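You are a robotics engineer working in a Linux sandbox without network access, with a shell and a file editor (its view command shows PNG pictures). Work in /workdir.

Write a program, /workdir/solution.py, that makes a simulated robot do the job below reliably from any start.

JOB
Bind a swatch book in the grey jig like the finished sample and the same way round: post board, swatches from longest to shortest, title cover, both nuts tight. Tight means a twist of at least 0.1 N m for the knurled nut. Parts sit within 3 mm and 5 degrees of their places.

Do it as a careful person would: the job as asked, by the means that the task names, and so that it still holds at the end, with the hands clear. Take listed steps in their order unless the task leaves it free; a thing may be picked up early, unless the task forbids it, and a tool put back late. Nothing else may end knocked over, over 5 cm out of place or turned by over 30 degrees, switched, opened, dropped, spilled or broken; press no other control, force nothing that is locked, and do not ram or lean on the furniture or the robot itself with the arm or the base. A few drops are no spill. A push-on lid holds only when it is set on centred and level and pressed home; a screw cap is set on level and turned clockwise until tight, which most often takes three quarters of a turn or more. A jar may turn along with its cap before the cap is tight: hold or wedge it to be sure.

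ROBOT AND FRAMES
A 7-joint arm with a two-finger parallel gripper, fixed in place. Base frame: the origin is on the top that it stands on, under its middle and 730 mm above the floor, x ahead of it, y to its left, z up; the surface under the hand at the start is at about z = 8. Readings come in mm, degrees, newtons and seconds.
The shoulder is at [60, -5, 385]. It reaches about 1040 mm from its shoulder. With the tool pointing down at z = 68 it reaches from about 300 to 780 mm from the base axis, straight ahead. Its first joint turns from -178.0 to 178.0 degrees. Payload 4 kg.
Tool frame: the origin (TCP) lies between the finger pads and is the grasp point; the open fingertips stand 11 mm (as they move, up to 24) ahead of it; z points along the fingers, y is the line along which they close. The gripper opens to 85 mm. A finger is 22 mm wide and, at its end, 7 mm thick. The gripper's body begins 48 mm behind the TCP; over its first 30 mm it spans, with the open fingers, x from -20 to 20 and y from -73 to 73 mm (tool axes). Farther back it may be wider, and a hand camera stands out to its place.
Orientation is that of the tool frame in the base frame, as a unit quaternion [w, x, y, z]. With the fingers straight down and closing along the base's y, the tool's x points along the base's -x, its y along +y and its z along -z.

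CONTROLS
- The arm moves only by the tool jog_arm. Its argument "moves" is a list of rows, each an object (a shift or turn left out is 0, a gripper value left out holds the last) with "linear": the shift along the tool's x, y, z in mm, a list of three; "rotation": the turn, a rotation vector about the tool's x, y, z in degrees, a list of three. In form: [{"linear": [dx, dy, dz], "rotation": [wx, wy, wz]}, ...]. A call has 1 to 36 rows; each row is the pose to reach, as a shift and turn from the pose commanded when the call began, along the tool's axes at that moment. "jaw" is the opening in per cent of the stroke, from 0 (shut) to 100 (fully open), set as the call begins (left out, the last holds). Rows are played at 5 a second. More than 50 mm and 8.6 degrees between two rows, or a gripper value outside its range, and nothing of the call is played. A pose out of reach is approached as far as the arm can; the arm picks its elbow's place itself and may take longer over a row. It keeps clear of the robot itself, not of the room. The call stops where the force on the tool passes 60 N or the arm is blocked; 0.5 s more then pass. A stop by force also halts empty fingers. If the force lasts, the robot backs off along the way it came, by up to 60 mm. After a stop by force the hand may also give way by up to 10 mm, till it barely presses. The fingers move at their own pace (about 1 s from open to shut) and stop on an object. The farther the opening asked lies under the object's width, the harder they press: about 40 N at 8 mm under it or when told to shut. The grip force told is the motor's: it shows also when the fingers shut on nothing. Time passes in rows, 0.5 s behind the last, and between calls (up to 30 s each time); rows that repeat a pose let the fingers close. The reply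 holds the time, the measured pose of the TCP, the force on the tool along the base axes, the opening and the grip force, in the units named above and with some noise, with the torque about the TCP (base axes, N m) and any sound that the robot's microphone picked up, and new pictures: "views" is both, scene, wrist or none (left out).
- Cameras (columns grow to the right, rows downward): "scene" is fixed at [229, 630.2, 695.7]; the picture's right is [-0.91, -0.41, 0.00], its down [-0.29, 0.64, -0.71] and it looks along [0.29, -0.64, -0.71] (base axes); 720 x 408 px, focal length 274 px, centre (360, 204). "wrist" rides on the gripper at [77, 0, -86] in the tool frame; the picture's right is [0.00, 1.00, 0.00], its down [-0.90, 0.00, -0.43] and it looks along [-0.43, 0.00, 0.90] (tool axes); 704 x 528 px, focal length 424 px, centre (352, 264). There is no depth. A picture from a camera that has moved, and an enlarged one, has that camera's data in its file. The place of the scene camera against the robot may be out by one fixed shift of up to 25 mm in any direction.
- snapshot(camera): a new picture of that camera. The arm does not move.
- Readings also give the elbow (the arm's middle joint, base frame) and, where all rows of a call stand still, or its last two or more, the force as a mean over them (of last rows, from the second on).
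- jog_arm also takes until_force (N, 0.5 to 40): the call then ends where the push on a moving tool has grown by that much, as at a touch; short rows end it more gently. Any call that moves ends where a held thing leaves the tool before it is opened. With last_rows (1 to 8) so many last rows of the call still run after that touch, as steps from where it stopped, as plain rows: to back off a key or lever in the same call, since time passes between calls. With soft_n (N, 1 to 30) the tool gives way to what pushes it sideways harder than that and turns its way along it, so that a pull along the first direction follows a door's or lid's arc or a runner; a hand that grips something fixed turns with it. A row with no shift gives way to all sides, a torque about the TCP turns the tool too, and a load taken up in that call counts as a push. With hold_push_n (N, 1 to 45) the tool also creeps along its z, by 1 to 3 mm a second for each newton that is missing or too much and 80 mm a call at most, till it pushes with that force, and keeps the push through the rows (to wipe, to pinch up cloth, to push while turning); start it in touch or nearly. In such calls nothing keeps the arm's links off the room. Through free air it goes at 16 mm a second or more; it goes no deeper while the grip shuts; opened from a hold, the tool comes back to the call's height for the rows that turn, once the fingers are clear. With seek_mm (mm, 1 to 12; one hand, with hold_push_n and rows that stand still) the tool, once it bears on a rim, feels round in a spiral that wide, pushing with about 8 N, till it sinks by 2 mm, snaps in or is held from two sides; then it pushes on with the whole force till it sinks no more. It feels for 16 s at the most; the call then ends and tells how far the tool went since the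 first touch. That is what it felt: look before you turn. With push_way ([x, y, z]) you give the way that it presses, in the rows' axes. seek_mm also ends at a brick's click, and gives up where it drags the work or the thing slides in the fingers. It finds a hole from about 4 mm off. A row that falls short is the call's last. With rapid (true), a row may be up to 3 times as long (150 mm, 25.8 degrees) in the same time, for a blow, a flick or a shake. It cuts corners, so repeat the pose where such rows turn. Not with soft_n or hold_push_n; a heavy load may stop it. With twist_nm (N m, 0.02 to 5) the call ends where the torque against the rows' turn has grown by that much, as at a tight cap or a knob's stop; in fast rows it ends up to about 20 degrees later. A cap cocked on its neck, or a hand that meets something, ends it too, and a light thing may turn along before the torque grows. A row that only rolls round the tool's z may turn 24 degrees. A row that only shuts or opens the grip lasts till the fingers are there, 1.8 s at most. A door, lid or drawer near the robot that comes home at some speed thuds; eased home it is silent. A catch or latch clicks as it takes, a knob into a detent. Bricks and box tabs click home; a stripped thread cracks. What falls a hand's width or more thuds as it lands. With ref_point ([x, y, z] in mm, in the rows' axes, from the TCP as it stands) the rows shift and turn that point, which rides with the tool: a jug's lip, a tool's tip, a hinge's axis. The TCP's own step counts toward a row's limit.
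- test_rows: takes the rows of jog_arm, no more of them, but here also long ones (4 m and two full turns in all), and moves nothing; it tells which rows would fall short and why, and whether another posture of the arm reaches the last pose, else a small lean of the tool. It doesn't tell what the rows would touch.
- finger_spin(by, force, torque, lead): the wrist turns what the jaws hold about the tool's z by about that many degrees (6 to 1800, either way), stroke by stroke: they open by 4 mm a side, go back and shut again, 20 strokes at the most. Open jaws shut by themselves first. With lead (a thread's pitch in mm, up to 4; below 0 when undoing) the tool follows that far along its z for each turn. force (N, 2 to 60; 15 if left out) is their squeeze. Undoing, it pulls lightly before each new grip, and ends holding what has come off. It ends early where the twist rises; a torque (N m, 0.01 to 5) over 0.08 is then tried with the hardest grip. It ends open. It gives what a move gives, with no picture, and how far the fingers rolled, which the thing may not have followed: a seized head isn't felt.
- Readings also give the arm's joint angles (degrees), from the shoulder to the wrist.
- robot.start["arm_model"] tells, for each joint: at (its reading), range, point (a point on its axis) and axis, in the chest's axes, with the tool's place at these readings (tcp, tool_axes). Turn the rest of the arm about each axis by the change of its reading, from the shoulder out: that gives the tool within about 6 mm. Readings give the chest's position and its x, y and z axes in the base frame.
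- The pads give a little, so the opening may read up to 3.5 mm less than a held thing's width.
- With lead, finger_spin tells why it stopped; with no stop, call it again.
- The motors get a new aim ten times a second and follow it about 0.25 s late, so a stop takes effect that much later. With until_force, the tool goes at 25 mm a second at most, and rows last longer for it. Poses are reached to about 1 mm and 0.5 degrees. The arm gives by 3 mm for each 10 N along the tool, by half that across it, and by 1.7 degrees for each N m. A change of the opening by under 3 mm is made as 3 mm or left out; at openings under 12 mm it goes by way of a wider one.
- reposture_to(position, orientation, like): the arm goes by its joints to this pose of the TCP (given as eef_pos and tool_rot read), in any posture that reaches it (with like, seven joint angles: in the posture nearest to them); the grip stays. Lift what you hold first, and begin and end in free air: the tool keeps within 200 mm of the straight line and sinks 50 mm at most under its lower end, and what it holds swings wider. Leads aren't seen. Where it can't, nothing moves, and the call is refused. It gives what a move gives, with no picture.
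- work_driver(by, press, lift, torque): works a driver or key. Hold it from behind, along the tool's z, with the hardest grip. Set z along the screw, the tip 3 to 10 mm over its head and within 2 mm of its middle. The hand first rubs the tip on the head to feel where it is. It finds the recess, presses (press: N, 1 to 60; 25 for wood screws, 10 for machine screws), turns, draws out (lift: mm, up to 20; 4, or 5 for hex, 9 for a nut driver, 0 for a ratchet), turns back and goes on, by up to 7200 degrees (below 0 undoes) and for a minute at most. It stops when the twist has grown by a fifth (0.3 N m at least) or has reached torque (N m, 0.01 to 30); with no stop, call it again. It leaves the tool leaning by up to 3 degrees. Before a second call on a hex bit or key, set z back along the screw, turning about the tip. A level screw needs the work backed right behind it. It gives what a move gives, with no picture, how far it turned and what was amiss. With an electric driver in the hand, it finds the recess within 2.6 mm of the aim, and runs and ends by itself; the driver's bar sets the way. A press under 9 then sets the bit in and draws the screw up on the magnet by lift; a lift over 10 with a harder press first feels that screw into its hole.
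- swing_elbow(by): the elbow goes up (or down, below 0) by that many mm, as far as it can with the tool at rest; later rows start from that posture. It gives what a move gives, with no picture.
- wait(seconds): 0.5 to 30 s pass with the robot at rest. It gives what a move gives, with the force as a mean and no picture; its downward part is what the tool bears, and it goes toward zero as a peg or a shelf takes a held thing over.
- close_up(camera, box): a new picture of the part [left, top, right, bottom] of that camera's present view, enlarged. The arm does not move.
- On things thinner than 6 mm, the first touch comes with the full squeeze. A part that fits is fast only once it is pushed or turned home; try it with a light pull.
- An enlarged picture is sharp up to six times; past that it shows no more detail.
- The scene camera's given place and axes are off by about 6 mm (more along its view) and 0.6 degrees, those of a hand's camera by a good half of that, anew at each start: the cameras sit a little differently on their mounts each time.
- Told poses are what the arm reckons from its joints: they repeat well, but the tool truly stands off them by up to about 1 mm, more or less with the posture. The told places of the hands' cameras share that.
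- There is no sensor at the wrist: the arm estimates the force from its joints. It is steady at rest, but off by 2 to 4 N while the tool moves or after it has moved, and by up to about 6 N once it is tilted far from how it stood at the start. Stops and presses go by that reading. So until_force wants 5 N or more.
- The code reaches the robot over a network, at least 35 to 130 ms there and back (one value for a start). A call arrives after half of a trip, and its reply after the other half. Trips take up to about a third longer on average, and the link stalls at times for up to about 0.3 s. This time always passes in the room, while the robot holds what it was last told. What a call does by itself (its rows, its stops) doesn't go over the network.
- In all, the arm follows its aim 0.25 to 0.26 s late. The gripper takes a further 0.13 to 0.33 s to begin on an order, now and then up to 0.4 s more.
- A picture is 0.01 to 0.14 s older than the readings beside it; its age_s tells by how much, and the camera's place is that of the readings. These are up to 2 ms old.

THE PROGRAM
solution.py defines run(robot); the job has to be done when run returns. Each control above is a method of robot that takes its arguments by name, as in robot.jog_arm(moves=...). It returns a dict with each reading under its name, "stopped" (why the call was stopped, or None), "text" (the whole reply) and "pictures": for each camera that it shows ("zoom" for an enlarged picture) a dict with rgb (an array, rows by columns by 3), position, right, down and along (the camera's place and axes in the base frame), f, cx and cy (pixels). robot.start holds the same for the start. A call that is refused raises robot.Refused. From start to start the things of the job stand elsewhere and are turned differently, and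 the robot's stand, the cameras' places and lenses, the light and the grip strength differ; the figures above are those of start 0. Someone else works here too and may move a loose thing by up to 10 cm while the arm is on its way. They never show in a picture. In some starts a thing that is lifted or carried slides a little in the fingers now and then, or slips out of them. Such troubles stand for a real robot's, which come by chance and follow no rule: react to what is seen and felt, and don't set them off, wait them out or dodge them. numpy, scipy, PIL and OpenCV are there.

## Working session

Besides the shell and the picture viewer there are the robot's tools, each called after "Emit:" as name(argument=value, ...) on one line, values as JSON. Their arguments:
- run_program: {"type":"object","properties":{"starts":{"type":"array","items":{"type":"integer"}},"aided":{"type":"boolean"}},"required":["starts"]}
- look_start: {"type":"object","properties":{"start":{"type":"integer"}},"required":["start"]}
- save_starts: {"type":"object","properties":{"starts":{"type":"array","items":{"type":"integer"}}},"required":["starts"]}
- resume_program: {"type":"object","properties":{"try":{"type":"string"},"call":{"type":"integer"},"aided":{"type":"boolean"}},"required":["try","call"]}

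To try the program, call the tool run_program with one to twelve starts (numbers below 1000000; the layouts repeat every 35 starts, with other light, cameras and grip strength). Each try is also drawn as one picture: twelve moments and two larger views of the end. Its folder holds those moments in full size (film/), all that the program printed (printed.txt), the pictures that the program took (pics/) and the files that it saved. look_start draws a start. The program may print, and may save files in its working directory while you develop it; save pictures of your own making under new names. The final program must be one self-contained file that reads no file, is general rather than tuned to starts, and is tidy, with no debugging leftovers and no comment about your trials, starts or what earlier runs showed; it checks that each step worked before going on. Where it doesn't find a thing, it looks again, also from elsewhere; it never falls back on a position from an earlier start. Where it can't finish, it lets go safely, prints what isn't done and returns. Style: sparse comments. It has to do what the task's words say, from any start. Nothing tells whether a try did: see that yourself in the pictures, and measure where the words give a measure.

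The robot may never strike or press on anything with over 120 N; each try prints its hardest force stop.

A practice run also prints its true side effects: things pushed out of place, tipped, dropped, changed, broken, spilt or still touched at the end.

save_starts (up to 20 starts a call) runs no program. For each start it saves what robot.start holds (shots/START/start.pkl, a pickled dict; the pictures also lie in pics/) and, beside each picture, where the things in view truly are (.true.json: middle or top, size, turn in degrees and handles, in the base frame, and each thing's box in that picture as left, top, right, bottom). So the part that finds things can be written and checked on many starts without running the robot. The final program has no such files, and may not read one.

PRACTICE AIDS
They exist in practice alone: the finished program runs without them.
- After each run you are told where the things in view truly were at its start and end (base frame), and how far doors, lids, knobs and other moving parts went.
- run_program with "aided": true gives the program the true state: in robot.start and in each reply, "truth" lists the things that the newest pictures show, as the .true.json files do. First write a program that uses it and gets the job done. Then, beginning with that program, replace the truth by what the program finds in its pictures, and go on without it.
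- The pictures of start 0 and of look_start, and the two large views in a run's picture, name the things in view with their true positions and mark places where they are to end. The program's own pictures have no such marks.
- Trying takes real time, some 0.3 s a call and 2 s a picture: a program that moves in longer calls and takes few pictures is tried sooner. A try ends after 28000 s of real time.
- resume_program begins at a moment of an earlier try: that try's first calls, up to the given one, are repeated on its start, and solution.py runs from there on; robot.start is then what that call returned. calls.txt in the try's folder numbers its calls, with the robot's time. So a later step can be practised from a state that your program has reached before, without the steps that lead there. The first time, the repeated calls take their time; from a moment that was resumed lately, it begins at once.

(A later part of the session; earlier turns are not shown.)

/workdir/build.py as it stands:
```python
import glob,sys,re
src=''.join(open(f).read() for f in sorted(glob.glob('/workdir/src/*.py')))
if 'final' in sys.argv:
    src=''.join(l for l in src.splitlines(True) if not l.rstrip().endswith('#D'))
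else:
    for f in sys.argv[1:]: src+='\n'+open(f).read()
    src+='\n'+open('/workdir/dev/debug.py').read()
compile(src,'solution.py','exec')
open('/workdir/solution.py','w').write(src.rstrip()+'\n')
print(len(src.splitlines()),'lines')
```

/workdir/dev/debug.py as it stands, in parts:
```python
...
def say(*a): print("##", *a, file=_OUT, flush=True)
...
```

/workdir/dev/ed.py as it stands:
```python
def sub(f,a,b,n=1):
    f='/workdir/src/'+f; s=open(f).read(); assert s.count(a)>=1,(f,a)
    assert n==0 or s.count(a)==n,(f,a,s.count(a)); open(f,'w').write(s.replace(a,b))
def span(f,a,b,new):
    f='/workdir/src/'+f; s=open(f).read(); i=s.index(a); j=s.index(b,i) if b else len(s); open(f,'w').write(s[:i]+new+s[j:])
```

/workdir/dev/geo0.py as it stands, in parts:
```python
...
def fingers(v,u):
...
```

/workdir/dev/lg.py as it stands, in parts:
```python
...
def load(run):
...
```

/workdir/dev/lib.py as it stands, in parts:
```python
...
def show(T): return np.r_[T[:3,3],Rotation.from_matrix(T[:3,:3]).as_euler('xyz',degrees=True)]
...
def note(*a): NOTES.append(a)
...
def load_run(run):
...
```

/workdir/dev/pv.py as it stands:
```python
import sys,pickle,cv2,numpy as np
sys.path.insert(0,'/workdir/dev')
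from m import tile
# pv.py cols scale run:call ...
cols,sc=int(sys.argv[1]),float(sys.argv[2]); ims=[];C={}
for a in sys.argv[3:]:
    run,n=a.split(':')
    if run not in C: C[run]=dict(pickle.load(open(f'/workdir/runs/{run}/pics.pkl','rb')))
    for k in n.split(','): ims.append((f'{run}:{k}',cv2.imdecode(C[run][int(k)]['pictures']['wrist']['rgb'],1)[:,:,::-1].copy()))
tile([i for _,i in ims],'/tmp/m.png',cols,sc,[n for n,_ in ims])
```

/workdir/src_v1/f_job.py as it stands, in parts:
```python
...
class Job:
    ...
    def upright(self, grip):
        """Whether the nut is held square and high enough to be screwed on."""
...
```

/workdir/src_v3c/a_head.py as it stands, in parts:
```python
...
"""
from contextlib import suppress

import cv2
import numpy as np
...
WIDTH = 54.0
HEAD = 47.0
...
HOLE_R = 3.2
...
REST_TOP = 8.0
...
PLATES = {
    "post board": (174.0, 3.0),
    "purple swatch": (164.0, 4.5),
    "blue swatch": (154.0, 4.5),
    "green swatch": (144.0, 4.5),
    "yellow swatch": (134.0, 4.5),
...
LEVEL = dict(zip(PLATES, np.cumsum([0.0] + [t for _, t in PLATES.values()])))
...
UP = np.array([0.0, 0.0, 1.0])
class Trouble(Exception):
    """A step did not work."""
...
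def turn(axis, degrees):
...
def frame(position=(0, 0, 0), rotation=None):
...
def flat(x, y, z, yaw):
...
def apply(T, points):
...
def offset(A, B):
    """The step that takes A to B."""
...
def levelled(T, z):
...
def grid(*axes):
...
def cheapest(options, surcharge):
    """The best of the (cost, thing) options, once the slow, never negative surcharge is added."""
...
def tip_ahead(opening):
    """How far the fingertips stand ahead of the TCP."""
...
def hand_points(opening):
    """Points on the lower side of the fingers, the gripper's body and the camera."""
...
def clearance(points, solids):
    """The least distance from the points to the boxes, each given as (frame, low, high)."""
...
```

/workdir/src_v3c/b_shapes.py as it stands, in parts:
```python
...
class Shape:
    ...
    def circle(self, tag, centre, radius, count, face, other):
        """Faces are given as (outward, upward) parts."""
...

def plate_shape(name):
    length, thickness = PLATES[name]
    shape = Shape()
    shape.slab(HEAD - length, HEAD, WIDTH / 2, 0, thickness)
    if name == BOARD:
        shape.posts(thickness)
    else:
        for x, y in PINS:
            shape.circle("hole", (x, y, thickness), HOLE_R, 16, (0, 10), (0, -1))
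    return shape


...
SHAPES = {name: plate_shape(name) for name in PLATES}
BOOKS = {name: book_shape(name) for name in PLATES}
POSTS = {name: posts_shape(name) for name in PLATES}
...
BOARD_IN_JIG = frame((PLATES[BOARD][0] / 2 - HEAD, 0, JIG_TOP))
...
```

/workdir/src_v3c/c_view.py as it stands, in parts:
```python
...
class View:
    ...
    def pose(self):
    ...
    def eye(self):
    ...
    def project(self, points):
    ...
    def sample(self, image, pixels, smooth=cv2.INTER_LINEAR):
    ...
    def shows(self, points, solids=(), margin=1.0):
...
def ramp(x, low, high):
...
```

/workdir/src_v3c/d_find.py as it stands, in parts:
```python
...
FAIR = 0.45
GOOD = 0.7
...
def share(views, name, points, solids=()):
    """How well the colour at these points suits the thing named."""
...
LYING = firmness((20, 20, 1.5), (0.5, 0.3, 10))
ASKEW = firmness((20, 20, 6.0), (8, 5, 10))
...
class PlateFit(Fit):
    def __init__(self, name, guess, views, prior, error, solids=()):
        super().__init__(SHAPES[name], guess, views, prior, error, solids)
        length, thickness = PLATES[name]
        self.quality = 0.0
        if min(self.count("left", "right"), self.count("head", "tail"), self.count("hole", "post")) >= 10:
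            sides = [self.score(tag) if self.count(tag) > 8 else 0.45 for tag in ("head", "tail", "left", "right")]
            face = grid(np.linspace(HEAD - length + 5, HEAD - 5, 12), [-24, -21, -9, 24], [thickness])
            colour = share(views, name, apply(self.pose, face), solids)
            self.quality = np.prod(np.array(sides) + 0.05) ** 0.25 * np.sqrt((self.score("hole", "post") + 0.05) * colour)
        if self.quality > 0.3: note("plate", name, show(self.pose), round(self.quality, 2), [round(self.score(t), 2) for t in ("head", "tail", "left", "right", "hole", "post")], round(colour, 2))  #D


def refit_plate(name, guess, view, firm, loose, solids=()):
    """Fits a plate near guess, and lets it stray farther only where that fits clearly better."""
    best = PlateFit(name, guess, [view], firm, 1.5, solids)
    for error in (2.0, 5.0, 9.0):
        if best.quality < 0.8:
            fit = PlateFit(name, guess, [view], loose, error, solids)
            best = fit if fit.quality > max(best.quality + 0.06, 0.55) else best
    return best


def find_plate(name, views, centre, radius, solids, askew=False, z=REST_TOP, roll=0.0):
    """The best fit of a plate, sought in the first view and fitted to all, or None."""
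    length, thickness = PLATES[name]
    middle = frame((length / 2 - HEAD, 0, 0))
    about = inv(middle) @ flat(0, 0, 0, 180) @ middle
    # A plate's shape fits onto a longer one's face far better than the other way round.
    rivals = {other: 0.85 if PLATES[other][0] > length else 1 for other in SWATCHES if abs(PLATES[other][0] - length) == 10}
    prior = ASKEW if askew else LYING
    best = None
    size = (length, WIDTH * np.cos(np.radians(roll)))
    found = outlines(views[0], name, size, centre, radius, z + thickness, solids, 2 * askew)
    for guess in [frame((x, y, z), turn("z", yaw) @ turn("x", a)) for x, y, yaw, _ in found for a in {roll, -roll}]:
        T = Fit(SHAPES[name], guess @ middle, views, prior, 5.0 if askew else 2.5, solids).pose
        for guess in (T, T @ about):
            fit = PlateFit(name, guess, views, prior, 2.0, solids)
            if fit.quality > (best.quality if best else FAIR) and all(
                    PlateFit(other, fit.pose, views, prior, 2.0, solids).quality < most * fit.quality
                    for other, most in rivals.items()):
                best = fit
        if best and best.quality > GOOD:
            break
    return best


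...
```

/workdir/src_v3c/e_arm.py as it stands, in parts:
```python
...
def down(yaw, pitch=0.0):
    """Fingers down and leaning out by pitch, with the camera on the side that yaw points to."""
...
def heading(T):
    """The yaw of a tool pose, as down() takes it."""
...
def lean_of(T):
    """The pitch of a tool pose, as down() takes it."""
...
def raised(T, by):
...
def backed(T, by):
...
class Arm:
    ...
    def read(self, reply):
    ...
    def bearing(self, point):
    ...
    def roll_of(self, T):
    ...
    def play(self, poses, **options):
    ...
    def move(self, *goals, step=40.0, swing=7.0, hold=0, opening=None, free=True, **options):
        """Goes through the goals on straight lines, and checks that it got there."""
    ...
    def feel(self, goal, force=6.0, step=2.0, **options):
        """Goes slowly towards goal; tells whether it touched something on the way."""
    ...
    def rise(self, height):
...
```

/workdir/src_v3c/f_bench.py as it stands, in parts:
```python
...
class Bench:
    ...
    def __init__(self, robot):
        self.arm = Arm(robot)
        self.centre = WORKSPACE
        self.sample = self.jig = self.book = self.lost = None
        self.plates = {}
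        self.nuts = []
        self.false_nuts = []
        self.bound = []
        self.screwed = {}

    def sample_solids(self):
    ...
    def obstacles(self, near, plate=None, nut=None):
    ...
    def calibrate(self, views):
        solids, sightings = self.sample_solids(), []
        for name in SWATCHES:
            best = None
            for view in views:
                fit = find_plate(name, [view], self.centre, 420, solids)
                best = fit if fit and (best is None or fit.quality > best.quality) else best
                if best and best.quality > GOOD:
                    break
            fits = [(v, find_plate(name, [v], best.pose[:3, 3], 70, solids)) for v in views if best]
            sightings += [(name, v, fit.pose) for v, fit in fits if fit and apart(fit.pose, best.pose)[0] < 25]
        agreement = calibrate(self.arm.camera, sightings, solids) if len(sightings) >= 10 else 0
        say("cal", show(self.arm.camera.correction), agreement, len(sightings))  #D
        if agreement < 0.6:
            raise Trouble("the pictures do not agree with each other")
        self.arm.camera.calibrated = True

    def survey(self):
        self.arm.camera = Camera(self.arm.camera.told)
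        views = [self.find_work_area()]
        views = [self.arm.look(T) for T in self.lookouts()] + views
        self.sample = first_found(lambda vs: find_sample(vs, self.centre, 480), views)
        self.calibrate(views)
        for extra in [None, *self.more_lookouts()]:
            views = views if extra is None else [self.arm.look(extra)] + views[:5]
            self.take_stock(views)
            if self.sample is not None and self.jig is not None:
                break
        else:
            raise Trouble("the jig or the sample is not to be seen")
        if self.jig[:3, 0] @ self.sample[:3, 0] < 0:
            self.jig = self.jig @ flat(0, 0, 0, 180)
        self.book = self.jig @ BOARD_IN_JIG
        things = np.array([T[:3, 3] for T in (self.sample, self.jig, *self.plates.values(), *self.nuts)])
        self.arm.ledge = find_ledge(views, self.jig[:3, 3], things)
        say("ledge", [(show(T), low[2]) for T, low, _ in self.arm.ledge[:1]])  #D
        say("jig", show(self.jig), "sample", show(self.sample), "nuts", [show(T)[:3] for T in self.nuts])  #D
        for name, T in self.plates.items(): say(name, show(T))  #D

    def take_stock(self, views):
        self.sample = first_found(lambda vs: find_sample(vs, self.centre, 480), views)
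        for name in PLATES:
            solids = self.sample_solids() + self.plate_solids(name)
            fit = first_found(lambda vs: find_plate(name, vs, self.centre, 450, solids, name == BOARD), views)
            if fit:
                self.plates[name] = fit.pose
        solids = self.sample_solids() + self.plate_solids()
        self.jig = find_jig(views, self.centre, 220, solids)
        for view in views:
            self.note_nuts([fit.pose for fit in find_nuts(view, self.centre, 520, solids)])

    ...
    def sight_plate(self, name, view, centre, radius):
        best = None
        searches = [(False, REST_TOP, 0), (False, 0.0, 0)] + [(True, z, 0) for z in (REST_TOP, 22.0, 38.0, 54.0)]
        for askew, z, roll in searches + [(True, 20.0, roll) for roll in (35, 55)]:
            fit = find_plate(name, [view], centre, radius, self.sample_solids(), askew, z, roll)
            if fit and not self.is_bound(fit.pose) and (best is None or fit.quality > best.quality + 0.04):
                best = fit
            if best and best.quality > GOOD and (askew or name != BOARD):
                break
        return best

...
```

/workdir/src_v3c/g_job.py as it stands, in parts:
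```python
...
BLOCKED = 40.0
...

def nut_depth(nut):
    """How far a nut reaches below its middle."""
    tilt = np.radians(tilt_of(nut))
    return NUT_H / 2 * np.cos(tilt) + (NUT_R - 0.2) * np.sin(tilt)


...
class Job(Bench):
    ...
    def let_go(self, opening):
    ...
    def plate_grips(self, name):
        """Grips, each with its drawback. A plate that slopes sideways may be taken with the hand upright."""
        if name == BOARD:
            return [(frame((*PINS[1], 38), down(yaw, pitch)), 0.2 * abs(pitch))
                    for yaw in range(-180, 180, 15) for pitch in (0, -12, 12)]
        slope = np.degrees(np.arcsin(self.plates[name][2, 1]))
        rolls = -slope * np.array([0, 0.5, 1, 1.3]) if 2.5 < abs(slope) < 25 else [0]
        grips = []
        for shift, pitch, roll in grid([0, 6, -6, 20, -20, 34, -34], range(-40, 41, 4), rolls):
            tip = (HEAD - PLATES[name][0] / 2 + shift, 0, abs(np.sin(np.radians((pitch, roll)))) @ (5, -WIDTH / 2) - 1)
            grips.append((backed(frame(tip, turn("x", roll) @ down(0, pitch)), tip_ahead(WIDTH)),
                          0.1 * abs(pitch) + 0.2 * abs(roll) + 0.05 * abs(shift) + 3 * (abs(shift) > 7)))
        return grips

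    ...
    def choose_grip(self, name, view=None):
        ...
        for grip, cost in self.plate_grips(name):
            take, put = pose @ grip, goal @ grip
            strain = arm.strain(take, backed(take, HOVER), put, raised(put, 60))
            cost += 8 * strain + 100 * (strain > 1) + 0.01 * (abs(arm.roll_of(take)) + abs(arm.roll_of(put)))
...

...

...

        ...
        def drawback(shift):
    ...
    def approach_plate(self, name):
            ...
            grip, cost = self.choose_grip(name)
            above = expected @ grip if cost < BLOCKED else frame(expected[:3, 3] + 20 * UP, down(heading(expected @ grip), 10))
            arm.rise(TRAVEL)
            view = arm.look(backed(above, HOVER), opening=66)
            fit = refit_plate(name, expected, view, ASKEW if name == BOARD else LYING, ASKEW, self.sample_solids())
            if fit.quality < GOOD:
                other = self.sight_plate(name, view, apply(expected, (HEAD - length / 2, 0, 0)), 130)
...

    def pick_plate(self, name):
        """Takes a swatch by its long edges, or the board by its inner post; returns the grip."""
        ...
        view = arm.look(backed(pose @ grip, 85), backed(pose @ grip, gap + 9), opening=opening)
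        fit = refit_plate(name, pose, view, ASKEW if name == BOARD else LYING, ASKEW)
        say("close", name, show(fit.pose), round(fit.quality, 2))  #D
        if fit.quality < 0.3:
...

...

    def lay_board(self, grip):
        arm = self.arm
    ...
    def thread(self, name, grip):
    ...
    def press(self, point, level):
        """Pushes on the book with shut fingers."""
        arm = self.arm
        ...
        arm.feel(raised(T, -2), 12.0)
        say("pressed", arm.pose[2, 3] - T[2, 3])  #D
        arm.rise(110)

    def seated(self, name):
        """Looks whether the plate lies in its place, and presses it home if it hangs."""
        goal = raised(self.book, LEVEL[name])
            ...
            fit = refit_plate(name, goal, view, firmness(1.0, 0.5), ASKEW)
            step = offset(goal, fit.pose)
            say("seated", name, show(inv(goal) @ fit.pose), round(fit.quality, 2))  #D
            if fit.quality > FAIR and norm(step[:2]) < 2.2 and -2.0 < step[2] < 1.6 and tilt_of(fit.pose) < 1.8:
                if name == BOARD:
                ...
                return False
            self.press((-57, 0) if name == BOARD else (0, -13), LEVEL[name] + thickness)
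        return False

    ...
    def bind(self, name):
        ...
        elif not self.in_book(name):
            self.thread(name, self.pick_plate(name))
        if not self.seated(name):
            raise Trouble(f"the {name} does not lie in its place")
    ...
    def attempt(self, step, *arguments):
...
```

```bash
cd /workdir; cat > /tmp/s.py <<'EOF'
import glob,re,numpy as np
np.set_printoptions(suppress=True,precision=2,linewidth=150)
R={'board':[],'plate':[]};PR=[]
for d in sorted(glob.glob('/workdir/runs/01[4-9]_*')+glob.glob('/workdir/runs/02*')):
    try: L=open(d+'/log.txt').read()
    except: continue
    last={}
    for m in re.finditer(r'## seated (.*?) \[(.*?)\] (.*)',L):
        v=np.array(m.group(2).split(),float); last[m.group(1)]=(np.hypot(*v[:2]),v[2],np.hypot(*v[3:5]),float(m.group(3)),d[-11:])
    for k,v in last.items(): R['board' if 'board' in k else 'plate'].append(v)
    PR+=[(round(float(x),1),d[-11:]) for x in re.findall(r'## pressed (.*)',L)]
for k,v in R.items():
    a=np.array([x[:4] for x in v]); print(k,len(a)); print(np.percentile(a,[0,1,5,50,95,99,100],axis=0).T)
print(PR)
EOF
python3 /tmp/s.py
```

```text
board 71
[[ 0.06  0.06  0.08  0.33  0.68  0.76  0.8 ]
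 [-0.61 -0.58 -0.03  0.38  0.91  2.21  5.08]
 [ 0.01  0.03  0.08  0.16  0.38  1.1   2.24]
 [ 0.65  0.67  0.73  0.85  0.93  0.94  0.94]]
plate 535
[[ 0.01  0.1   0.19  0.76  1.43  1.67  1.95]
 [-3.72 -1.12 -0.46  0.45  1.05  1.18  1.58]
 [ 0.    0.02  0.05  0.16  0.41  0.63  1.27]
 [ 0.46  0.59  0.67  0.8   0.84  0.86  0.89]]
[(0.0, '016_start19'), (0.1, '016_start19'), (0.1, '016_start19'), (0.1, '016_start19'), (-0.2, '016_start19'), (0.1, '016_start19'), (2.9, '016_start21'), (3.5, '016_start21'), (3.3, '016_start21'), (2.9, '016_start21'), (3.2, '016_start21'), (3.5, '016_start21'), (3.0, '016_start21'), (2.9, '016_start21'), (3.2, '016_start21'), (2.9, '016_start21'), (3.3, '016_start21'), (3.3, '016_start21'), (3.3, '016_start21'), (2.9, '016_start21'), (3.3, '016_start21'), (2.9, '016_start21'), (3.3, '016_start21'), (3.0, '016_start21'), (3.0, '016_start21'), (3.2, '016_start21'), (2.9, '016_start21'), (-0.3, '017_start21'), (-0.8, '018_start35'), (-0.1, '019_start46'), (0.3, '020_start56'), (0.3, '020_start56'), (0.3, '020_start56'), (0.3, '020_start56'), (0.5, '020_start56')]
```

```bash
cd /workdir; grep -h "## seated\|## pressed" runs/016_start19/log.txt | head -30; grep -l "## seated.* -3.72" runs/*/log.txt | while read f; do echo $f; grep "## seated" $f | tail -8; done; grep "## seated\|## pressed" runs/016_start21/log.txt | head -8
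```

```text
## seated post board [ 0.13 -0.29  0.21  0.08  0.08  0.07] 0.94
## seated purple swatch [-0.15  0.23  0.1   0.04  0.01  0.09] 0.84
## seated blue swatch [ 0.69 -0.32  0.31  0.06 -0.09 -0.1 ] 0.83
## seated green swatch [-0.1   0.9   0.07 -0.03 -0.05 -0.66] 0.82
## seated yellow swatch [ 0.84 -0.05  0.88  0.21 -0.23 -0.31] 0.82
## seated orange swatch [ 0.27 -0.03  0.92 -0.22  0.16 -0.12] 0.73
## seated pink swatch [ 0.63  0.13  0.42  0.   -0.21 -0.21] 0.35
## pressed 0.01666911692645101
## seated pink swatch [ 0.71  0.37  0.47  0.14 -0.08 -0.17] 0.32
## seated pink swatch [ 0.41  0.36  0.7  -0.09 -0.05 -0.19] 0.4
## pressed 0.11666911692644533
## seated pink swatch [ 0.71  0.5   0.73  0.1  -0.22 -0.16] 0.36
## seated pink swatch [ 0.88  0.46  0.45  0.04 -0.21 -0.17] 0.39
## pressed 0.11666911692644533
## seated pink swatch [ 0.8   0.42  0.65 -0.11 -0.17 -0.16] 0.42
## seated pink swatch [ 0.82  0.64  0.82 -0.07 -0.11 -0.18] 0.39
## pressed 0.11666911692644533
## seated pink swatch [ 0.75  0.74  0.57 -0.18 -0.12 -0.17] 0.37
## seated pink swatch [ 1.    0.51  0.53 -0.05 -0.28 -0.15] 0.35
## pressed -0.18333088307355183
## seated pink swatch [ 1.12  0.79  0.72 -0.1  -0.13 -0.14] 0.35
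## seated pink swatch [ 0.89  0.45  0.55  0.11 -0.15 -0.1 ] 0.38
## pressed 0.11666911692644533
## seated pink swatch [ 0.53  0.4   0.36  0.09 -0.13 -0.09] 0.35
## seated pink swatch [ 0.66  0.53  0.79  0.04 -0.18 -0.13] 0.46
## seated red swatch [-0.31  0.71  0.19  0.05 -0.3  -0.46] 0.85
## seated title cover [ 0.6   0.26 -0.62  0.04 -0.16 -0.18] 0.77
runs/019_start49/log.txt
## seated purple swatch [ 0.19  0.03  0.29 -0.17  0.05 -0.06] 0.82
## seated blue swatch [ 0.94 -0.43  0.31 -0.07 -0.15 -0.07] 0.79
## seated green swatch [ 0.03 -0.36  0.19 -0.12 -0.09  0.06] 0.81
## seated yellow swatch [ 0.59 -0.03  0.58  0.03 -0.15 -0.01] 0.8
## seated orange swatch [ 0.6   0.07 -2.49 -0.17  0.61 -0.03] 0.71
## seated pink swatch [-0.43 -0.35 -3.72 -0.41 -0.28  0.09] 0.83
## seated red swatch [-0.31  0.02 -3.69 -0.05 -0.59 -0.13] 0.82
## seated title cover [-0.45  0.43 -3.66  0.02 -0.25 -0.18] 0.72
## seated post board [ 0.55 -0.41  5.22  0.13 -2.17 -0.23] 0.9
## pressed 2.9166691169264496
## seated post board [ 0.45 -0.34  4.9   0.09 -2.24 -0.26] 0.9
## pressed 3.516669116926451
## seated post board [ 0.73 -0.35  5.08  0.06 -2.22 -0.27] 0.89
## pressed 3.316669116926448
## seated post board [ 0.73 -0.62  5.03  0.18 -2.24 -0.22] 0.88
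## pressed 2.9166691169264496
```

```bash
cd /workdir/dev; cat > /tmp/e3.py <<'EOF'
from ed import *
# seating: a felt level loosens the look
sub('g_job.py','''        """Pushes on the book with shut fingers."""''','''        """Pushes on the book with shut fingers; tells whether they met it at that level."""''')
sub('g_job.py','''        say("pressed", arm.pose[2, 3] - T[2, 3])  #D
        arm.rise(110)
''','''        say("pressed", arm.pose[2, 3] - T[2, 3])  #D
        met = abs(arm.pose[2, 3] - T[2, 3]) < 1.3
        arm.rise(110)
        return met
''')
sub('g_job.py','''        length, thickness = PLATES[name]
        for again in (False, True, True):''','''        length, thickness = PLATES[name]
        slack = 1.0
        for again in (False, True, True):''')
sub('g_job.py','''            step = offset(goal, fit.pose)
''','''            step = offset(goal, fit.pose) / slack
''')
sub('g_job.py','''            if fit.quality > FAIR and norm(step[:2]) < 2.2 and''','''            if fit.quality * slack > FAIR and norm(step[:2]) < 2.2 and''')
sub('g_job.py','''            self.press((-57, 0) if name == BOARD else (0, -13), LEVEL[name] + thickness)
''','''            # What the fingers have felt at its level need not be seen as exactly.
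            slack = 1.6 if self.press((-57, 0) if name == BOARD else (0, -13), LEVEL[name] + thickness) else 1.0
''')
# face-down plates
sub('b_shapes.py','''def plate_shape(name):
    length''','''def plate_shape(name, side=1):
    """A swatch that lies face down (side -1) is taken as one with mirrored holes."""
    length''')
sub('b_shapes.py','''shape.circle("hole", (x, y, thickness), HOLE_R''','''shape.circle("hole", (x, side * y, thickness), HOLE_R''')
sub('b_shapes.py','''BOOKS = {''','''BACKS = {name: plate_shape(name, -1 if name in SWATCHES else 1) for name in PLATES}
BOOKS = {''')
sub('d_find.py','''    def __init__(self, name, guess, views, prior, error, solids=()):
        super().__init__(SHAPES[name], guess, views, prior, error, solids)
        length, thickness = PLATES[name]
        self.quality = 0.0
''','''    def __init__(self, name, guess, views, prior, error, solids=(), face_down=False):
        super().__init__((BACKS if face_down else SHAPES)[name], guess, views, prior, error, solids)
        length, thickness = PLATES[name]
        self.face_down = face_down
        self.quality = 0.0
''')
sub('d_find.py','''note("plate", name, show''','''note("plate", name, "BACK" * face_down, show''')
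span('d_find.py','def refit_plate(','def find_plate(','''def refit_plate(name, guess, view, firm, loose, solids=(), face_down=False):
    """Fits a plate near guess, and lets it stray farther only where that fits clearly better."""
    best = PlateFit(name, guess, [view], firm, 1.5, solids, face_down)
    for error in (2.0, 5.0, 9.0):
        if best.quality < 0.8:
            fit = PlateFit(name, guess, [view], loose, error, solids, face_down)
            best = fit if fit.quality > max(best.quality + 0.06, 0.55) else best
    return best


def untitled(view, T):
    """Whether the cover at T is seen to be blank where its title should be."""
    points = apply(T, grid(range(-35, 36), range(-2, 22), [PLATES[COVER][1]]))
    light = view.sample(view.signal[..., 0], view.project(points[view.shows(points)]))
    say("title", len(light), len(light) and np.percentile(light, (20, 90)))  #D
    return len(light) > 500 and np.percentile(light, 90) + 20 < 1.35 * (np.percentile(light, 20) + 20)


''')
sub('d_find.py','''def find_plate(name, views, centre, radius, solids, askew=False, z=REST_TOP, roll=0.0):''','''def find_plate(name, views, centre, radius, solids, askew=False, z=REST_TOP, roll=0.0, either_way=False):''')
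span('d_find.py','''        for guess in (T, T @ about):''','''        if best and best.quality > GOOD:
            break
    return best


class JigFit''','''        for face_down, guess in product((False, True)[:1 + either_way], (T, T @ about)):
            fit = PlateFit(name, guess, views, prior, 2.0, solids, face_down)
            if fit.quality > (best.quality if best else FAIR) + 0.1 * face_down and all(
                    PlateFit(other, fit.pose, views, prior, 2.0, solids, face_down).quality < most * fit.quality
                    for other, most in rivals.items()):
                best = fit
''')
sub('a_head.py','''from contextlib import suppress
''','''from contextlib import suppress
from itertools import product
''')
sub('f_bench.py','''self.sample_solids(), askew, z, roll)''','''self.sample_solids(), askew, z, roll, name in SWATCHES)''')
sub('f_bench.py','''            if fit:
                self.plates[name] = fit.pose
                return
''','''            if fit:
                self.plates[name], self.face_down = fit.pose, fit.face_down
                return
''')
sub('f_bench.py','''        self.sample = self.jig = self.book = self.lost = None
        self.plates = {}
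''','''        self.sample = self.jig = self.book = self.lost = self.overview = None
        self.plates = {}
        self.face_down = False
''')
sub('f_bench.py','''        self.calibrate(views)
''','''        self.calibrate(views)
        self.overview = views[0]
''')
sub('g_job.py','''        slope = np.degrees(np.arcsin(self.plates[name][2, 1]))
        rolls = -slope * np.array([0, 0.5, 1, 1.3]) if 2.5 < abs(slope) < 25 else [0]
        grips = []
''','''        if self.face_down:
            return end_grips(name)
        slope = np.degrees(np.arcsin(self.plates[name][2, 1]))
        rolls = -slope * np.array([0, 0.5, 1, 1.3]) if 2.5 < abs(slope) < 25 else [0]
        grips = []
''')
sub('g_job.py','''            take, put = pose @ grip, goal @ grip
''','''            take, put = pose @ grip, (pose if self.face_down else goal) @ grip
''')
sub('g_job.py','''            fit = refit_plate(name, expected, view, ASKEW if name == BOARD else LYING, ASKEW, self.sample_solids())
''','''            fit = refit_plate(name, expected, view, ASKEW if name == BOARD else LYING, ASKEW, self.sample_solids(),
                              self.face_down)
''')
sub('g_job.py','''            self.plates[name] = fit.pose
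            grip, cost = self.choose_grip(name, view)
''','''            self.plates[name] = fit.pose
            self.face_down = self.round > 0 and untitled(view, fit.pose) if name == COVER else fit.face_down
            grip, cost = self.choose_grip(name, view)
''')
sub('g_job.py','''        fit = refit_plate(name, pose, view, ASKEW if name == BOARD else LYING, ASKEW)
''','''        fit = refit_plate(name, pose, view, ASKEW if name == BOARD else LYING, ASKEW, (), self.face_down)
''')
sub('g_job.py','''def nut_depth(nut):''','''def end_grips(name):
    """Grips near one end of a plate that lean towards the other, each with its drawback."""
    length, grips = PLATES[name][0], []
    for way, inset, lean, ahead in grid([1, -1], [20, 28], [24, 29, 34], [1, -1]):
        tip = (HEAD - length / 2 - way * (length / 2 - inset), 0, 11 * np.sin(np.radians(lean)) - 1.5)
        grip = frame(tip, down(0 if way == ahead else 180, ahead * lean))
        grips.append((backed(grip, tip_ahead(WIDTH)), 0.1 * inset + 0.2 * abs(lean - 29)))
    return grips


def tipping(name, grip):
    """Tool poses that hold a plate level, then stand it on its far edge and lay it down over that edge.

    They are given in a frame on that edge. On the way down the plate swivels between the pads.
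    """
    length, thickness = PLATES[name]
    by_head = grip[0, 3] > HEAD - length / 2
    tool = inv(flat(HEAD - length * by_head, 0, thickness, 180 * by_head)) @ grip
    pinch = np.array([apply(tool, tip_ahead(WIDTH) * UP)[0] - 7, 0, -thickness / 2])
    arc = [frame(turn("y", angle) @ pinch, turn("y", 96 - 50 * ramp(angle, 112, 168))) @ frame(-pinch) @ tool
           for angle in np.arange(96.0, 169.0, 4.0)]
    return [frame(arc[0][:3, 3] + 45 * UP, tool[:3, :3])] + arc


def nut_depth(nut):''')
sub('g_job.py','''    def lay_board(self, grip):''','''    def free_lane(self, length, poses):
        """A frame on the table with that much room along its x, where the tool poses given in it are easy."""
        arm, solids = self.arm, self.obstacles(self.jig[:3, 3])
        lane = grid(np.linspace(-10, length + 10, 12), range(-45, 46, 15), [4])
        hand = np.vstack([apply(T, hand_points(66)[::5]) for T in poses])
        options = []
        for x, y, way, askew in grid(range(-140, 141, 20), range(-150, 181, 30), [90, -90], range(-40, 41, 20)):
            middle = self.jig[:3, 3] + (x, y, 0)
            spot = flat(*middle, arm.bearing(middle) + way + askew) @ frame((-length / 2, 0, 0))
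            strain = arm.strain(*[spot @ T for T in poses])
            options.append((8 * strain + 100 * (strain > 1) + 0.02 * np.hypot(x, y) + 0.05 * abs(askew), spot))

        def surcharge(spot):
            cost = 3 * np.clip(6 - clearance(apply(spot, lane), solids), 0, 30)
            if cost < 15:
                cost += 3 * np.clip(10 - clearance(apply(spot, hand), solids), 0, 30)
                return cost + 40 * share([self.overview], "wood", apply(spot, lane))
            return cost + 130

        cost, spot = cheapest(options, surcharge)
        say("lane", show(spot), round(cost, 1))  #D
        return spot

    def turn_over(self, name, grip):
        arm, poses = self.arm, tipping(name, grip)
        spot = self.free_lane(PLATES[name][0], [poses[k] for k in (0, 1, 6, -1)])
        level, upright, *arc = [spot @ T for T in poses]
        arm.rise(level[2, 3])
        arm.move(level, raised(upright, 45), raised(upright, 20), step=25, swing=6)
        self.way_back = None
        arm.feel(raised(upright, -20))
        say("foot", arm.aim[2, 3] - upright[2, 3])  #D
        arm.play([raised(T, arm.aim[2, 3] - upright[2, 3]) for T in arc], until_force=25)
        self.let_go(70)

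    def lay_board(self, grip):''')
sub('g_job.py','''            self.thread(name, self.pick_plate(name))
''','''            grip = self.pick_plate(name)
            if self.face_down:
                self.turn_over(name, grip)
                raise Trouble(f"the {name} lay face down")
            self.thread(name, grip)
''')
EOF
PYTHONPATH=. python3 /tmp/e3.py
cat > flip.py <<'EOF'
# practice only: turns some plates face down first
_Job = Job
class Job(_Job):
    pretend = False
    def __init__(s, robot):
        super().__init__(robot)
        rng = np.random.default_rng(int(robot.start['pictures']['wrist']['rgb'].astype(np.int64).sum()))
        s.todo = set(rng.choice(SWATCHES, 2, replace=False)) | {COVER}
    def choose_grip(s, name, view=None):
        was = s.face_down
        s.face_down = was or s.pretend
        try: return super().choose_grip(name, view)
        finally: s.face_down = was
    def bind(s, name):
        if name in s.todo and name in s.plates:
            s.todo.discard(name); s.pretend = True
            try: grip = s.pick_plate(name)
            finally: s.pretend = False
            s.turn_over(name, grip)
            raise Trouble("PRETEND flipped")
        return super().bind(name)
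    def work(s):
        s.attempt(s.survey)
        for name in PLATES: s.attempt(s.bind, name)
EOF
grep -n "hover\|## grip\|TROUBLE" /workdir/runs/018_start33/log.txt | tail -20 | cut -c1-150; python3 - <<'EOF'
import pickle
s=pickle.load(open('/workdir/shots/0/start.pkl','rb')); print(s['arm_model']['range'])
EOF
```

```text
4003:## grip green swatch [-25.     0.    18.99 180.     0.     0.  ] 114.5
4124:## grip green swatch [-25.     0.    18.99 180.     0.     0.  ] 114.6
4258:## grip green swatch [-25.     0.    18.99 180.     0.     0.  ] 114.6
4428:## grip green swatch [-25.     0.    18.99 180.     0.     0.  ] 114.3
4571:## grip green swatch [-25.     0.    18.99 180.     0.     0.  ] 114.6
4709:## TROUBLE ('green swatch',) the green swatch cannot be reached
4711:## grip green swatch [-25.     0.    18.99 180.     0.     0.  ] 114.6
4844:## grip green swatch [-25.     0.    18.99 180.     0.     0.  ] 114.6
4977:## grip green swatch [-25.     0.    18.99 180.     0.     0.  ] 114.7
5111:## grip green swatch [-25.     0.    18.99 180.     0.     0.  ] 114.6
5253:## grip green swatch [-25.     0.    18.99 180.     0.     0.  ] 114.6
5390:## grip green swatch [-25.     0.    18.99 180.     0.     0.  ] 114.8
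5523:## TROUBLE ('green swatch',) the green swatch cannot be reached
5525:## grip green swatch [-25.     0.    18.99 180.     0.     0.  ] 114.8
5658:## grip green swatch [-25.     0.    18.99 180.     0.     0.  ] 115.1
5804:## grip green swatch [-25.     0.    18.99 180.     0.     0.  ] 114.5
5955:## grip green swatch [-25.     0.    18.99 180.     0.     0.  ] 114.5
6025:## grip green swatch [-25.     0.    18.99 180.     0.     0.  ] 0.3
6153:## grip green swatch [-25.     0.    18.99 180.     0.     0.  ] 115.1
6292:## TROUBLE ('green swatch',) the green swatch cannot be reached
[[-175.0, 175.0], [-126.0, 126.0], [-175.0, 175.0], [2.0, 145.0], [-175.0, 175.0], [-117.0, 117.0], [-175.0, 175.0]]
```

```bash
cd /workdir/dev; cat > /tmp/e4.py <<'EOF'
from ed import *
sub('g_job.py','''            above = expected @ grip if cost < BLOCKED else frame(expected[:3, 3] + 20 * UP, down(heading(expected @ grip), 10))
''','''            above = expected @ grip
            if cost >= BLOCKED:
                middle = apply(expected, (HEAD - length / 2, 0, 20))
                above = frame(middle, down(arm.bearing(middle) + np.clip(arm.roll_of(above), -100, 100), 10))
''')
EOF
PYTHONPATH=. python3 /tmp/e4.py
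awk '/^[0-9]+ /{n=$1} /TROUBLE|## hover green/{print n, $0}' ../runs/018_start33/log.txt | head -8 | cut -c1-140
cat > t_back.py <<'EOF'
from lib import *
def say(*a): pass
class B(Bench):
    def __init__(s): pass
P,view,jig,sample,log=load_run('018_start33')
s=B(); s.sample=sample; s.jig=jig; s.book=levelled(jig,0)@BOARD_IN_JIG; s.bound=list(PLATES)[:3]
ns=[n for n in sorted(P) if n>int(sys.argv[1])][:10]
for n in ns:
    v=view(n); t=time.time(); f=s.sight_plate('green swatch',v,v.eye*(1,1,0),1.1*v.eye[2])
    print(n,v.eye,None if f is None else (show(f.pose),f.face_down,round(f.quality,2)),round(time.time()-t,1),[ (t['centre'],t.get('yaw'),t.get('tilt')) for t in P[n]['truth'] if t.get('size',[0])[0]==144])
EOF
python3 t_back.py 70
```

```text
52 ## TROUBLE ('blue swatch',) the arm stopped: stopped in row 5: the held thing left the tool; the commanded pose is now the measured one
63 ## TROUBLE ('blue swatch',) the arm stopped: stopped in row 7: the held thing left the tool; the commanded pose is now the measured one
86 ## hover green swatch [270.93 -30.88   8.39   0.09  -0.13   9.45] 0.94
92 ## TROUBLE ('green swatch',) the arm stopped: stopped in row 6: the held thing left the tool; the commanded pose is now the measured one
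96 ## hover green swatch [270.99 -31.59   8.11   0.37  -0.07   8.5 ] 0.91
106 ## TROUBLE ('green swatch',) the arm stopped: INJECTED the held thing left the tool
118 ## TROUBLE ('green swatch',) the green swatch is not to be seen
167 ## TROUBLE ('green swatch',) the green swatch cannot be reached
74 [ 602.85 -100.    183.86] None 2.5 [([247.0, -35.0, 10.0], -171.0, 0)]
76 [ 632.55 -161.9   160.26] None 2.4 [([247.0, -35.0, 10.0], -171.0, 0)]
79 [ 631.66 -161.2   148.06] None 2.3 [([247.0, -35.0, 10.0], -171.0, 0)]
84 [ 602.06 -161.5   204.21] None 2.6 [([247.0, -35.0, 10.0], -171.0, 0)]
86 [382.59 -15.43 204.57] (array([270.94, -30.9 ,   8.4 ,   0.03,  -0.12,   9.44]), False, np.float64(0.95)) 0.2 [([247.0, -35.0, 10.0], -171.0, 0)]
87 [355.26 -18.84 106.1 ] (array([270.92, -30.99,   8.15,  -0.04,  -0.  ,   9.44]), False, np.float64(0.86)) 0.2 [([247.0, -35.0, 10.0], -171.0, 0)]
95 [497.76 -35.59 325.68] (array([269.06, -31.71,   7.01,   6.5 ,   0.55,   8.57]), False, np.float64(0.74)) 0.9 [([247.0, -36.0, 10.0], -172.0, 0)]
96 [377.5  -18.99 203.32] (array([270.97, -31.6 ,   8.08,   0.29,  -0.05,   8.5 ]), False, np.float64(0.92)) 0.2 [([247.0, -36.0, 10.0], -172.0, 0)]
97 [349.6  -21.68 105.92] (array([271.22, -31.54,   8.13,   0.07,  -0.1 ,   8.5 ]), False, np.float64(0.84)) 0.2 [([247.0, -36.0, 10.0], -172.0, 0)]
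103 [612.99 -99.88 160.3 ] None 4.4 [([516.0, -98.0, 86.0], 180.0, 0)]
```

```bash
cd /workdir/dev; python3 t_back.py 106; python3 pv.py 2 0.8 018_start33:109,110
```

```text
109 [ 580.34 -161.79  325.88] (array([554.36, -76.23,   0.25,  -0.01,  -0.31,  -0.41]), True, np.float64(0.92)) 0.2 [([530.0, -76.0, 2.0], 180.0, 180)]
110 [ 530.24 -161.39  325.78] (array([554.21, -76.41,   0.06,   0.08,  -0.17,  -0.38]), True, np.float64(0.9)) 0.2 [([530.0, -76.0, 2.0], 180.0, 180)]
111 [520.94 -82.   543.26] (array([554.49, -76.1 ,   0.05,  -0.03,  -0.09,  -0.27]), True, np.float64(0.94)) 0.3 [([530.0, -76.0, 2.0], 180.0, 180)]
112 [700.74 -81.6  402.56] (array([554.88, -76.12,   1.31,   0.23,  -0.44,  -0.24]), True, np.float64(0.91)) 0.2 [([530.0, -76.0, 2.0], 180.0, 180)]
113 [709.87  27.7  339.3 ] (array([555.23, -75.99,   1.77,  -0.09,  -0.61,  -0.27]), True, np.float64(0.85)) 0.2 [([530.0, -76.0, 2.0], 180.0, 180)]
114 [ 709.47 -192.69  339.79] (array([555.25, -76.83,   2.  ,   0.05,  -0.53,  -0.43]), True, np.float64(0.89)) 0.2 [([530.0, -76.0, 2.0], 180.0, 180)]
115 [ 576.5  -191.21  331.34] (array([554.53, -75.83,   0.11,  -0.14,  -0.32,  -0.45]), True, np.float64(0.91)) 0.2 [([530.0, -76.0, 2.0], 180.0, 180)]
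116 [ 481.4  -191.42  319.59] None 3.8 [([530.0, -76.0, 2.0], 180.0, 180)]
117 [481.8   48.78 319.19] None 4.1 [([530.0, -76.0, 2.0], 180.0, 180)]
118 [576.53  49.07 330.63] (array([554.39, -76.06,   0.2 ,   0.09,  -0.18,  -0.24]), True, np.float64(0.91)) 0.2 [([530.0, -76.0, 2.0], 180.0, 180)]
```

View /tmp/m.png

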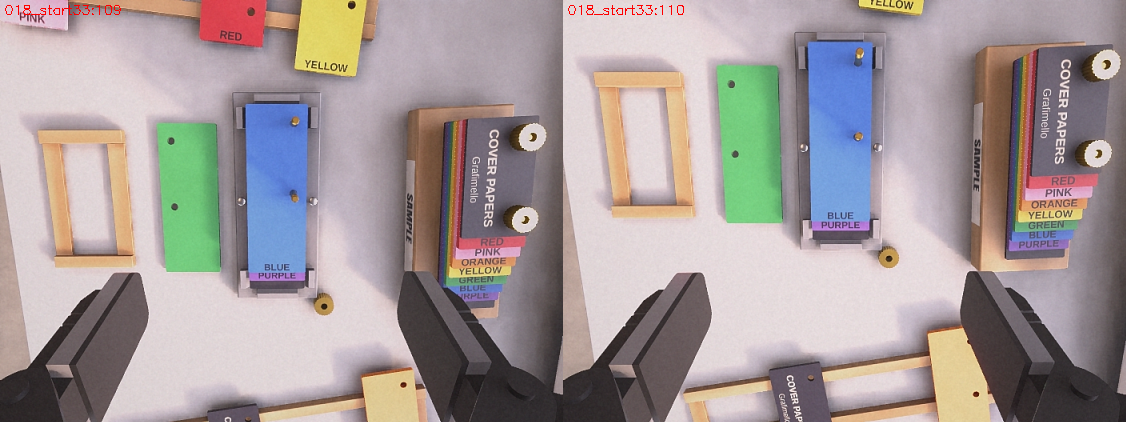

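```bash
cd /workdir/dev; cat > /tmp/e5.py <<'EOF'
from ed import *
sub('g_job.py','''        for x, y, way, askew in grid(range(-140, 141, 20), range(-150, 181, 30), [90, -90], range(-40, 41, 20)):
            middle = self.jig[:3, 3] + (x, y, 0)
            spot = flat(*middle, arm.bearing(middle) + way + askew) @ frame((-length / 2, 0, 0))
            strain = arm.strain(*[spot @ T for T in poses])
            options.append((8 * strain + 100 * (strain > 1) + 0.02 * np.hypot(x, y) + 0.05 * abs(askew), spot))
''','''        for x, y, way in grid(range(-180, 181, 20), range(-130, 131, 20), range(85, 276, 19)):
            middle = self.jig[:3, 3] + (x, y, 0)
            spot = flat(*middle, arm.bearing(middle) + way) @ frame((-length / 2, 0, 0))
            strain = arm.strain(*[spot @ T for T in poses])
            options.append((8 * strain + 100 * (strain > 1) + 0.02 * np.hypot(x, y), spot))
''')
sub('g_job.py','''frame(arc[0][:3, 3] + 45 * UP, tool[:3, :3])''','''frame(arc[0][:3, 3] + (70, 0, 45), tool[:3, :3])''')
EOF
PYTHONPATH=. python3 /tmp/e5.py
cat > t_lane.py <<'EOF'
from lib import *
def say(*a): print('     ',*a)
class A(Arm):
    def __init__(s): s.shoulder=np.array([60,-5,385.]); s.ledge=[]
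class B(Job):
    def __init__(s): s.arm=A()
for run in sys.argv[1:]:
    P,view,jig,sample,log=load_run(run)
    s=B(); s.sample=sample; s.jig=levelled(jig,0); s.book=s.jig@BOARD_IN_JIG; s.screwed={}; s.overview=view(sorted(P)[1])
    m=re.search(r'## ledge \[\(array\(\[(.*?)\]\), np.float64\((.*?)\)',log)
    if m:
        c=np.array(m.group(1).split(','),float); T=flat(*c[:3],c[5]); z=float(m.group(2))+2
        s.arm.ledge=[(T, (-1, -2e3, z - 2), (500, 2e3, z + 40)), (T, (90, -2e3, 0), (500, 2e3, 900))]
    allp={k:flat(*np.array(re.search('## '+k+r' \[(.*?)\]',log).group(1).split(),float)[[0,1,2,5]]) for k in PLATES}
    s.nuts=[frame(np.array(x.split(','),float)) for x in re.findall(r'array\(\[(.*?)\]\)',re.search(r'nuts (\[.*)',log).group(1))]
    print(run,show(jig),len(s.arm.ledge))
    for k in (1,4,8):
        name=list(PLATES)[k]; s.bound=list(PLATES)[:k]; s.plates={n:allp[n] for n in list(PLATES)[k+1:]}
        for g in (2,3):
            grip=end_grips(name)[g][0]; poses=tipping(name,grip); t=time.time()
            spot=s.free_lane(PLATES[name][0],[poses[k] for k in (0,1,6,-1)]); print(name,round(lean_of(grip)),[round(lean_of(poses[k])) for k in (0,1,6,-1)],'%.1fs'%(time.time()-t))
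EOF
python3 t_lane.py 020_start52 020_start56 019_start49
```

```text
020_start52 [480.73  89.22   1.18  -0.05   0.15  -0.09] 2
purple swatch 29 [29, -67, -63, -17] 1.8s
purple swatch -29 [-29, 67, 63, 17] 0.9s
yellow swatch 29 [29, -67, -63, -17] 1.1s
yellow swatch -29 [-29, 67, 63, 17] 0.9s
title cover 29 [29, -67, -63, -17] 1.0s
title cover -29 [-29, 67, 63, 17] 0.9s
020_start56 [529.84  40.45  -0.16   0.04   0.07  -0.23] 2
purple swatch 29 [29, -67, -63, -17] 1.7s
purple swatch -29 [-29, 67, 63, 17] 1.3s
yellow swatch 29 [29, -67, -63, -17] 1.4s
yellow swatch -29 [-29, 67, 63, 17] 1.5s
title cover 29 [29, -67, -63, -17] 1.2s
title cover -29 [-29, 67, 63, 17] 1.5sTraceback (most recent call last):
  File "/workdir/dev/t_lane.py", line 14, in <module>
    allp={k:flat(*np.array(re.search('## '+k+r' \[(.*?)\]',log).group(1).split(),float)[[0,1,2,5]]) for k in PLATES}
                           ^^^^^^^^^^^^^^^^^^^^^^^^^^^^^^^^^^^^^^^^^^
AttributeError: 'NoneType' object has no attribute 'group'
```

```bash
cd /workdir/dev; sed -i "s/'%.1fs'%(time.time()-t))/NOTES[-1][2:])/; s/for k in PLATES}/for k in PLATES if re.search('## '+k+r' .(.*?)',log)}/; s/{n:allp\[n\] for n in list(PLATES)\[k+1:\]}/{n:allp[n] for n in list(PLATES)[k+1:] if n in allp}/; s/,\[round(lean_of(poses\[k\])) for k in (0,1,6,-1)\]//" t_lane.py; python3 t_lane.py 020_start52 020_start56 019_start49 020_start57
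```

```text
020_start52 [480.73  89.22   1.18  -0.05   0.15  -0.09] 2
purple swatch 29 (array([610.27, 175.77,   0.  ,   0.  ,   0.  , 148.01]), np.float64(7.3))
purple swatch -29 (array([600.26, 179.25,   0.  ,   0.  ,   0.  , 165.91]), np.float64(2.4))
yellow swatch 29 (array([654.56, 101.39,   0.  ,   0.  ,   0.  , 120.32]), np.float64(3.1))
yellow swatch -29 (array([585.71, 182.9 ,   0.  ,   0.  ,   0.  , 165.91]), np.float64(2.3))
title cover 29 (array([531.54, 183.73,   0.  ,   0.  ,   0.  , 130.96]), np.float64(2.7))
title cover -29 (array([566.32, 187.77,   0.  ,   0.  ,   0.  , 165.91]), np.float64(2.3))
020_start56 [529.84  40.45  -0.16   0.04   0.07  -0.23] 2
purple swatch 29 (array([708.72,  78.25,   0.  ,   0.  ,   0.  , 118.3 ]), np.float64(9.6))
purple swatch -29 (array([ 362.63, -166.9 ,    0.  ,    0.  ,    0.  ,   70.62]), np.float64(3.8))
yellow swatch 29 (array([703.39, 112.46,   0.  ,   0.  ,   0.  , 120.05]), np.float64(4.0))
yellow swatch -29 (array([699.45, 105.41,   0.  ,   0.  ,   0.  , 137.76]), np.float64(3.5))
title cover 29 (array([444.21, 105.7 ,   0.  ,   0.  ,   0.  , 107.8 ]), np.float64(3.1))
title cover -29 (array([444.21, 105.7 ,   0.  ,   0.  ,   0.  , 107.8 ]), np.float64(3.1))
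019_start49 [ 531.17 -160.1     0.25    0.29    0.     -0.1 ] 2
purple swatch 29 (array([ 395.01,  -51.64,    0.  ,    0.  ,    0.  , -106.9 ]), np.float64(3.3))
purple swatch -29 (array([ 395.01,  -51.64,    0.  ,    0.  ,    0.  , -106.9 ]), np.float64(3.3))
yellow swatch 29 (array([ 390.65,  -65.99,    0.  ,    0.  ,    0.  , -106.9 ]), np.float64(3.3))
yellow swatch -29 (array([ 469.14, -357.07,    0.  ,    0.  ,    0.  ,   88.26]), np.float64(2.9))
title cover 29 (array([ 349.9 , -172.01,    0.  ,    0.  ,    0.  ,   63.1 ]), np.float64(3.3))
title cover -29 (array([ 471.32, -317.1 ,    0.  ,    0.  ,    0.  ,   90.19]), np.float64(2.5))
020_start57 [530.21 139.98   1.2   -0.     0.12   0.06] 2
purple swatch 29 (array([545.6 , 237.72,   0.  ,   0.  ,   0.  , 156.84]), np.float64(7.3))
purple swatch -29 (array([545.6 , 237.72,   0.  ,   0.  ,   0.  , 156.84]), np.float64(3.8))
yellow swatch 29 (array([500.91, 226.18,   0.  ,   0.  ,   0.  , 139.17]), np.float64(3.1))
yellow swatch -29 (array([500.91, 226.18,   0.  ,   0.  ,   0.  , 139.17]), np.float64(3.1))
title cover 29 (array([453.39, 209.1 ,   0.  ,   0.  ,   0.  , 119.56]), np.float64(3.0))
title cover -29 (array([512.76, 230.02,   0.  ,   0.  ,   0.  , 154.86]), np.float64(2.5))
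```

```bash
cd /workdir; python3 build.py dev/flip.py
```

```text
2120 lines
```

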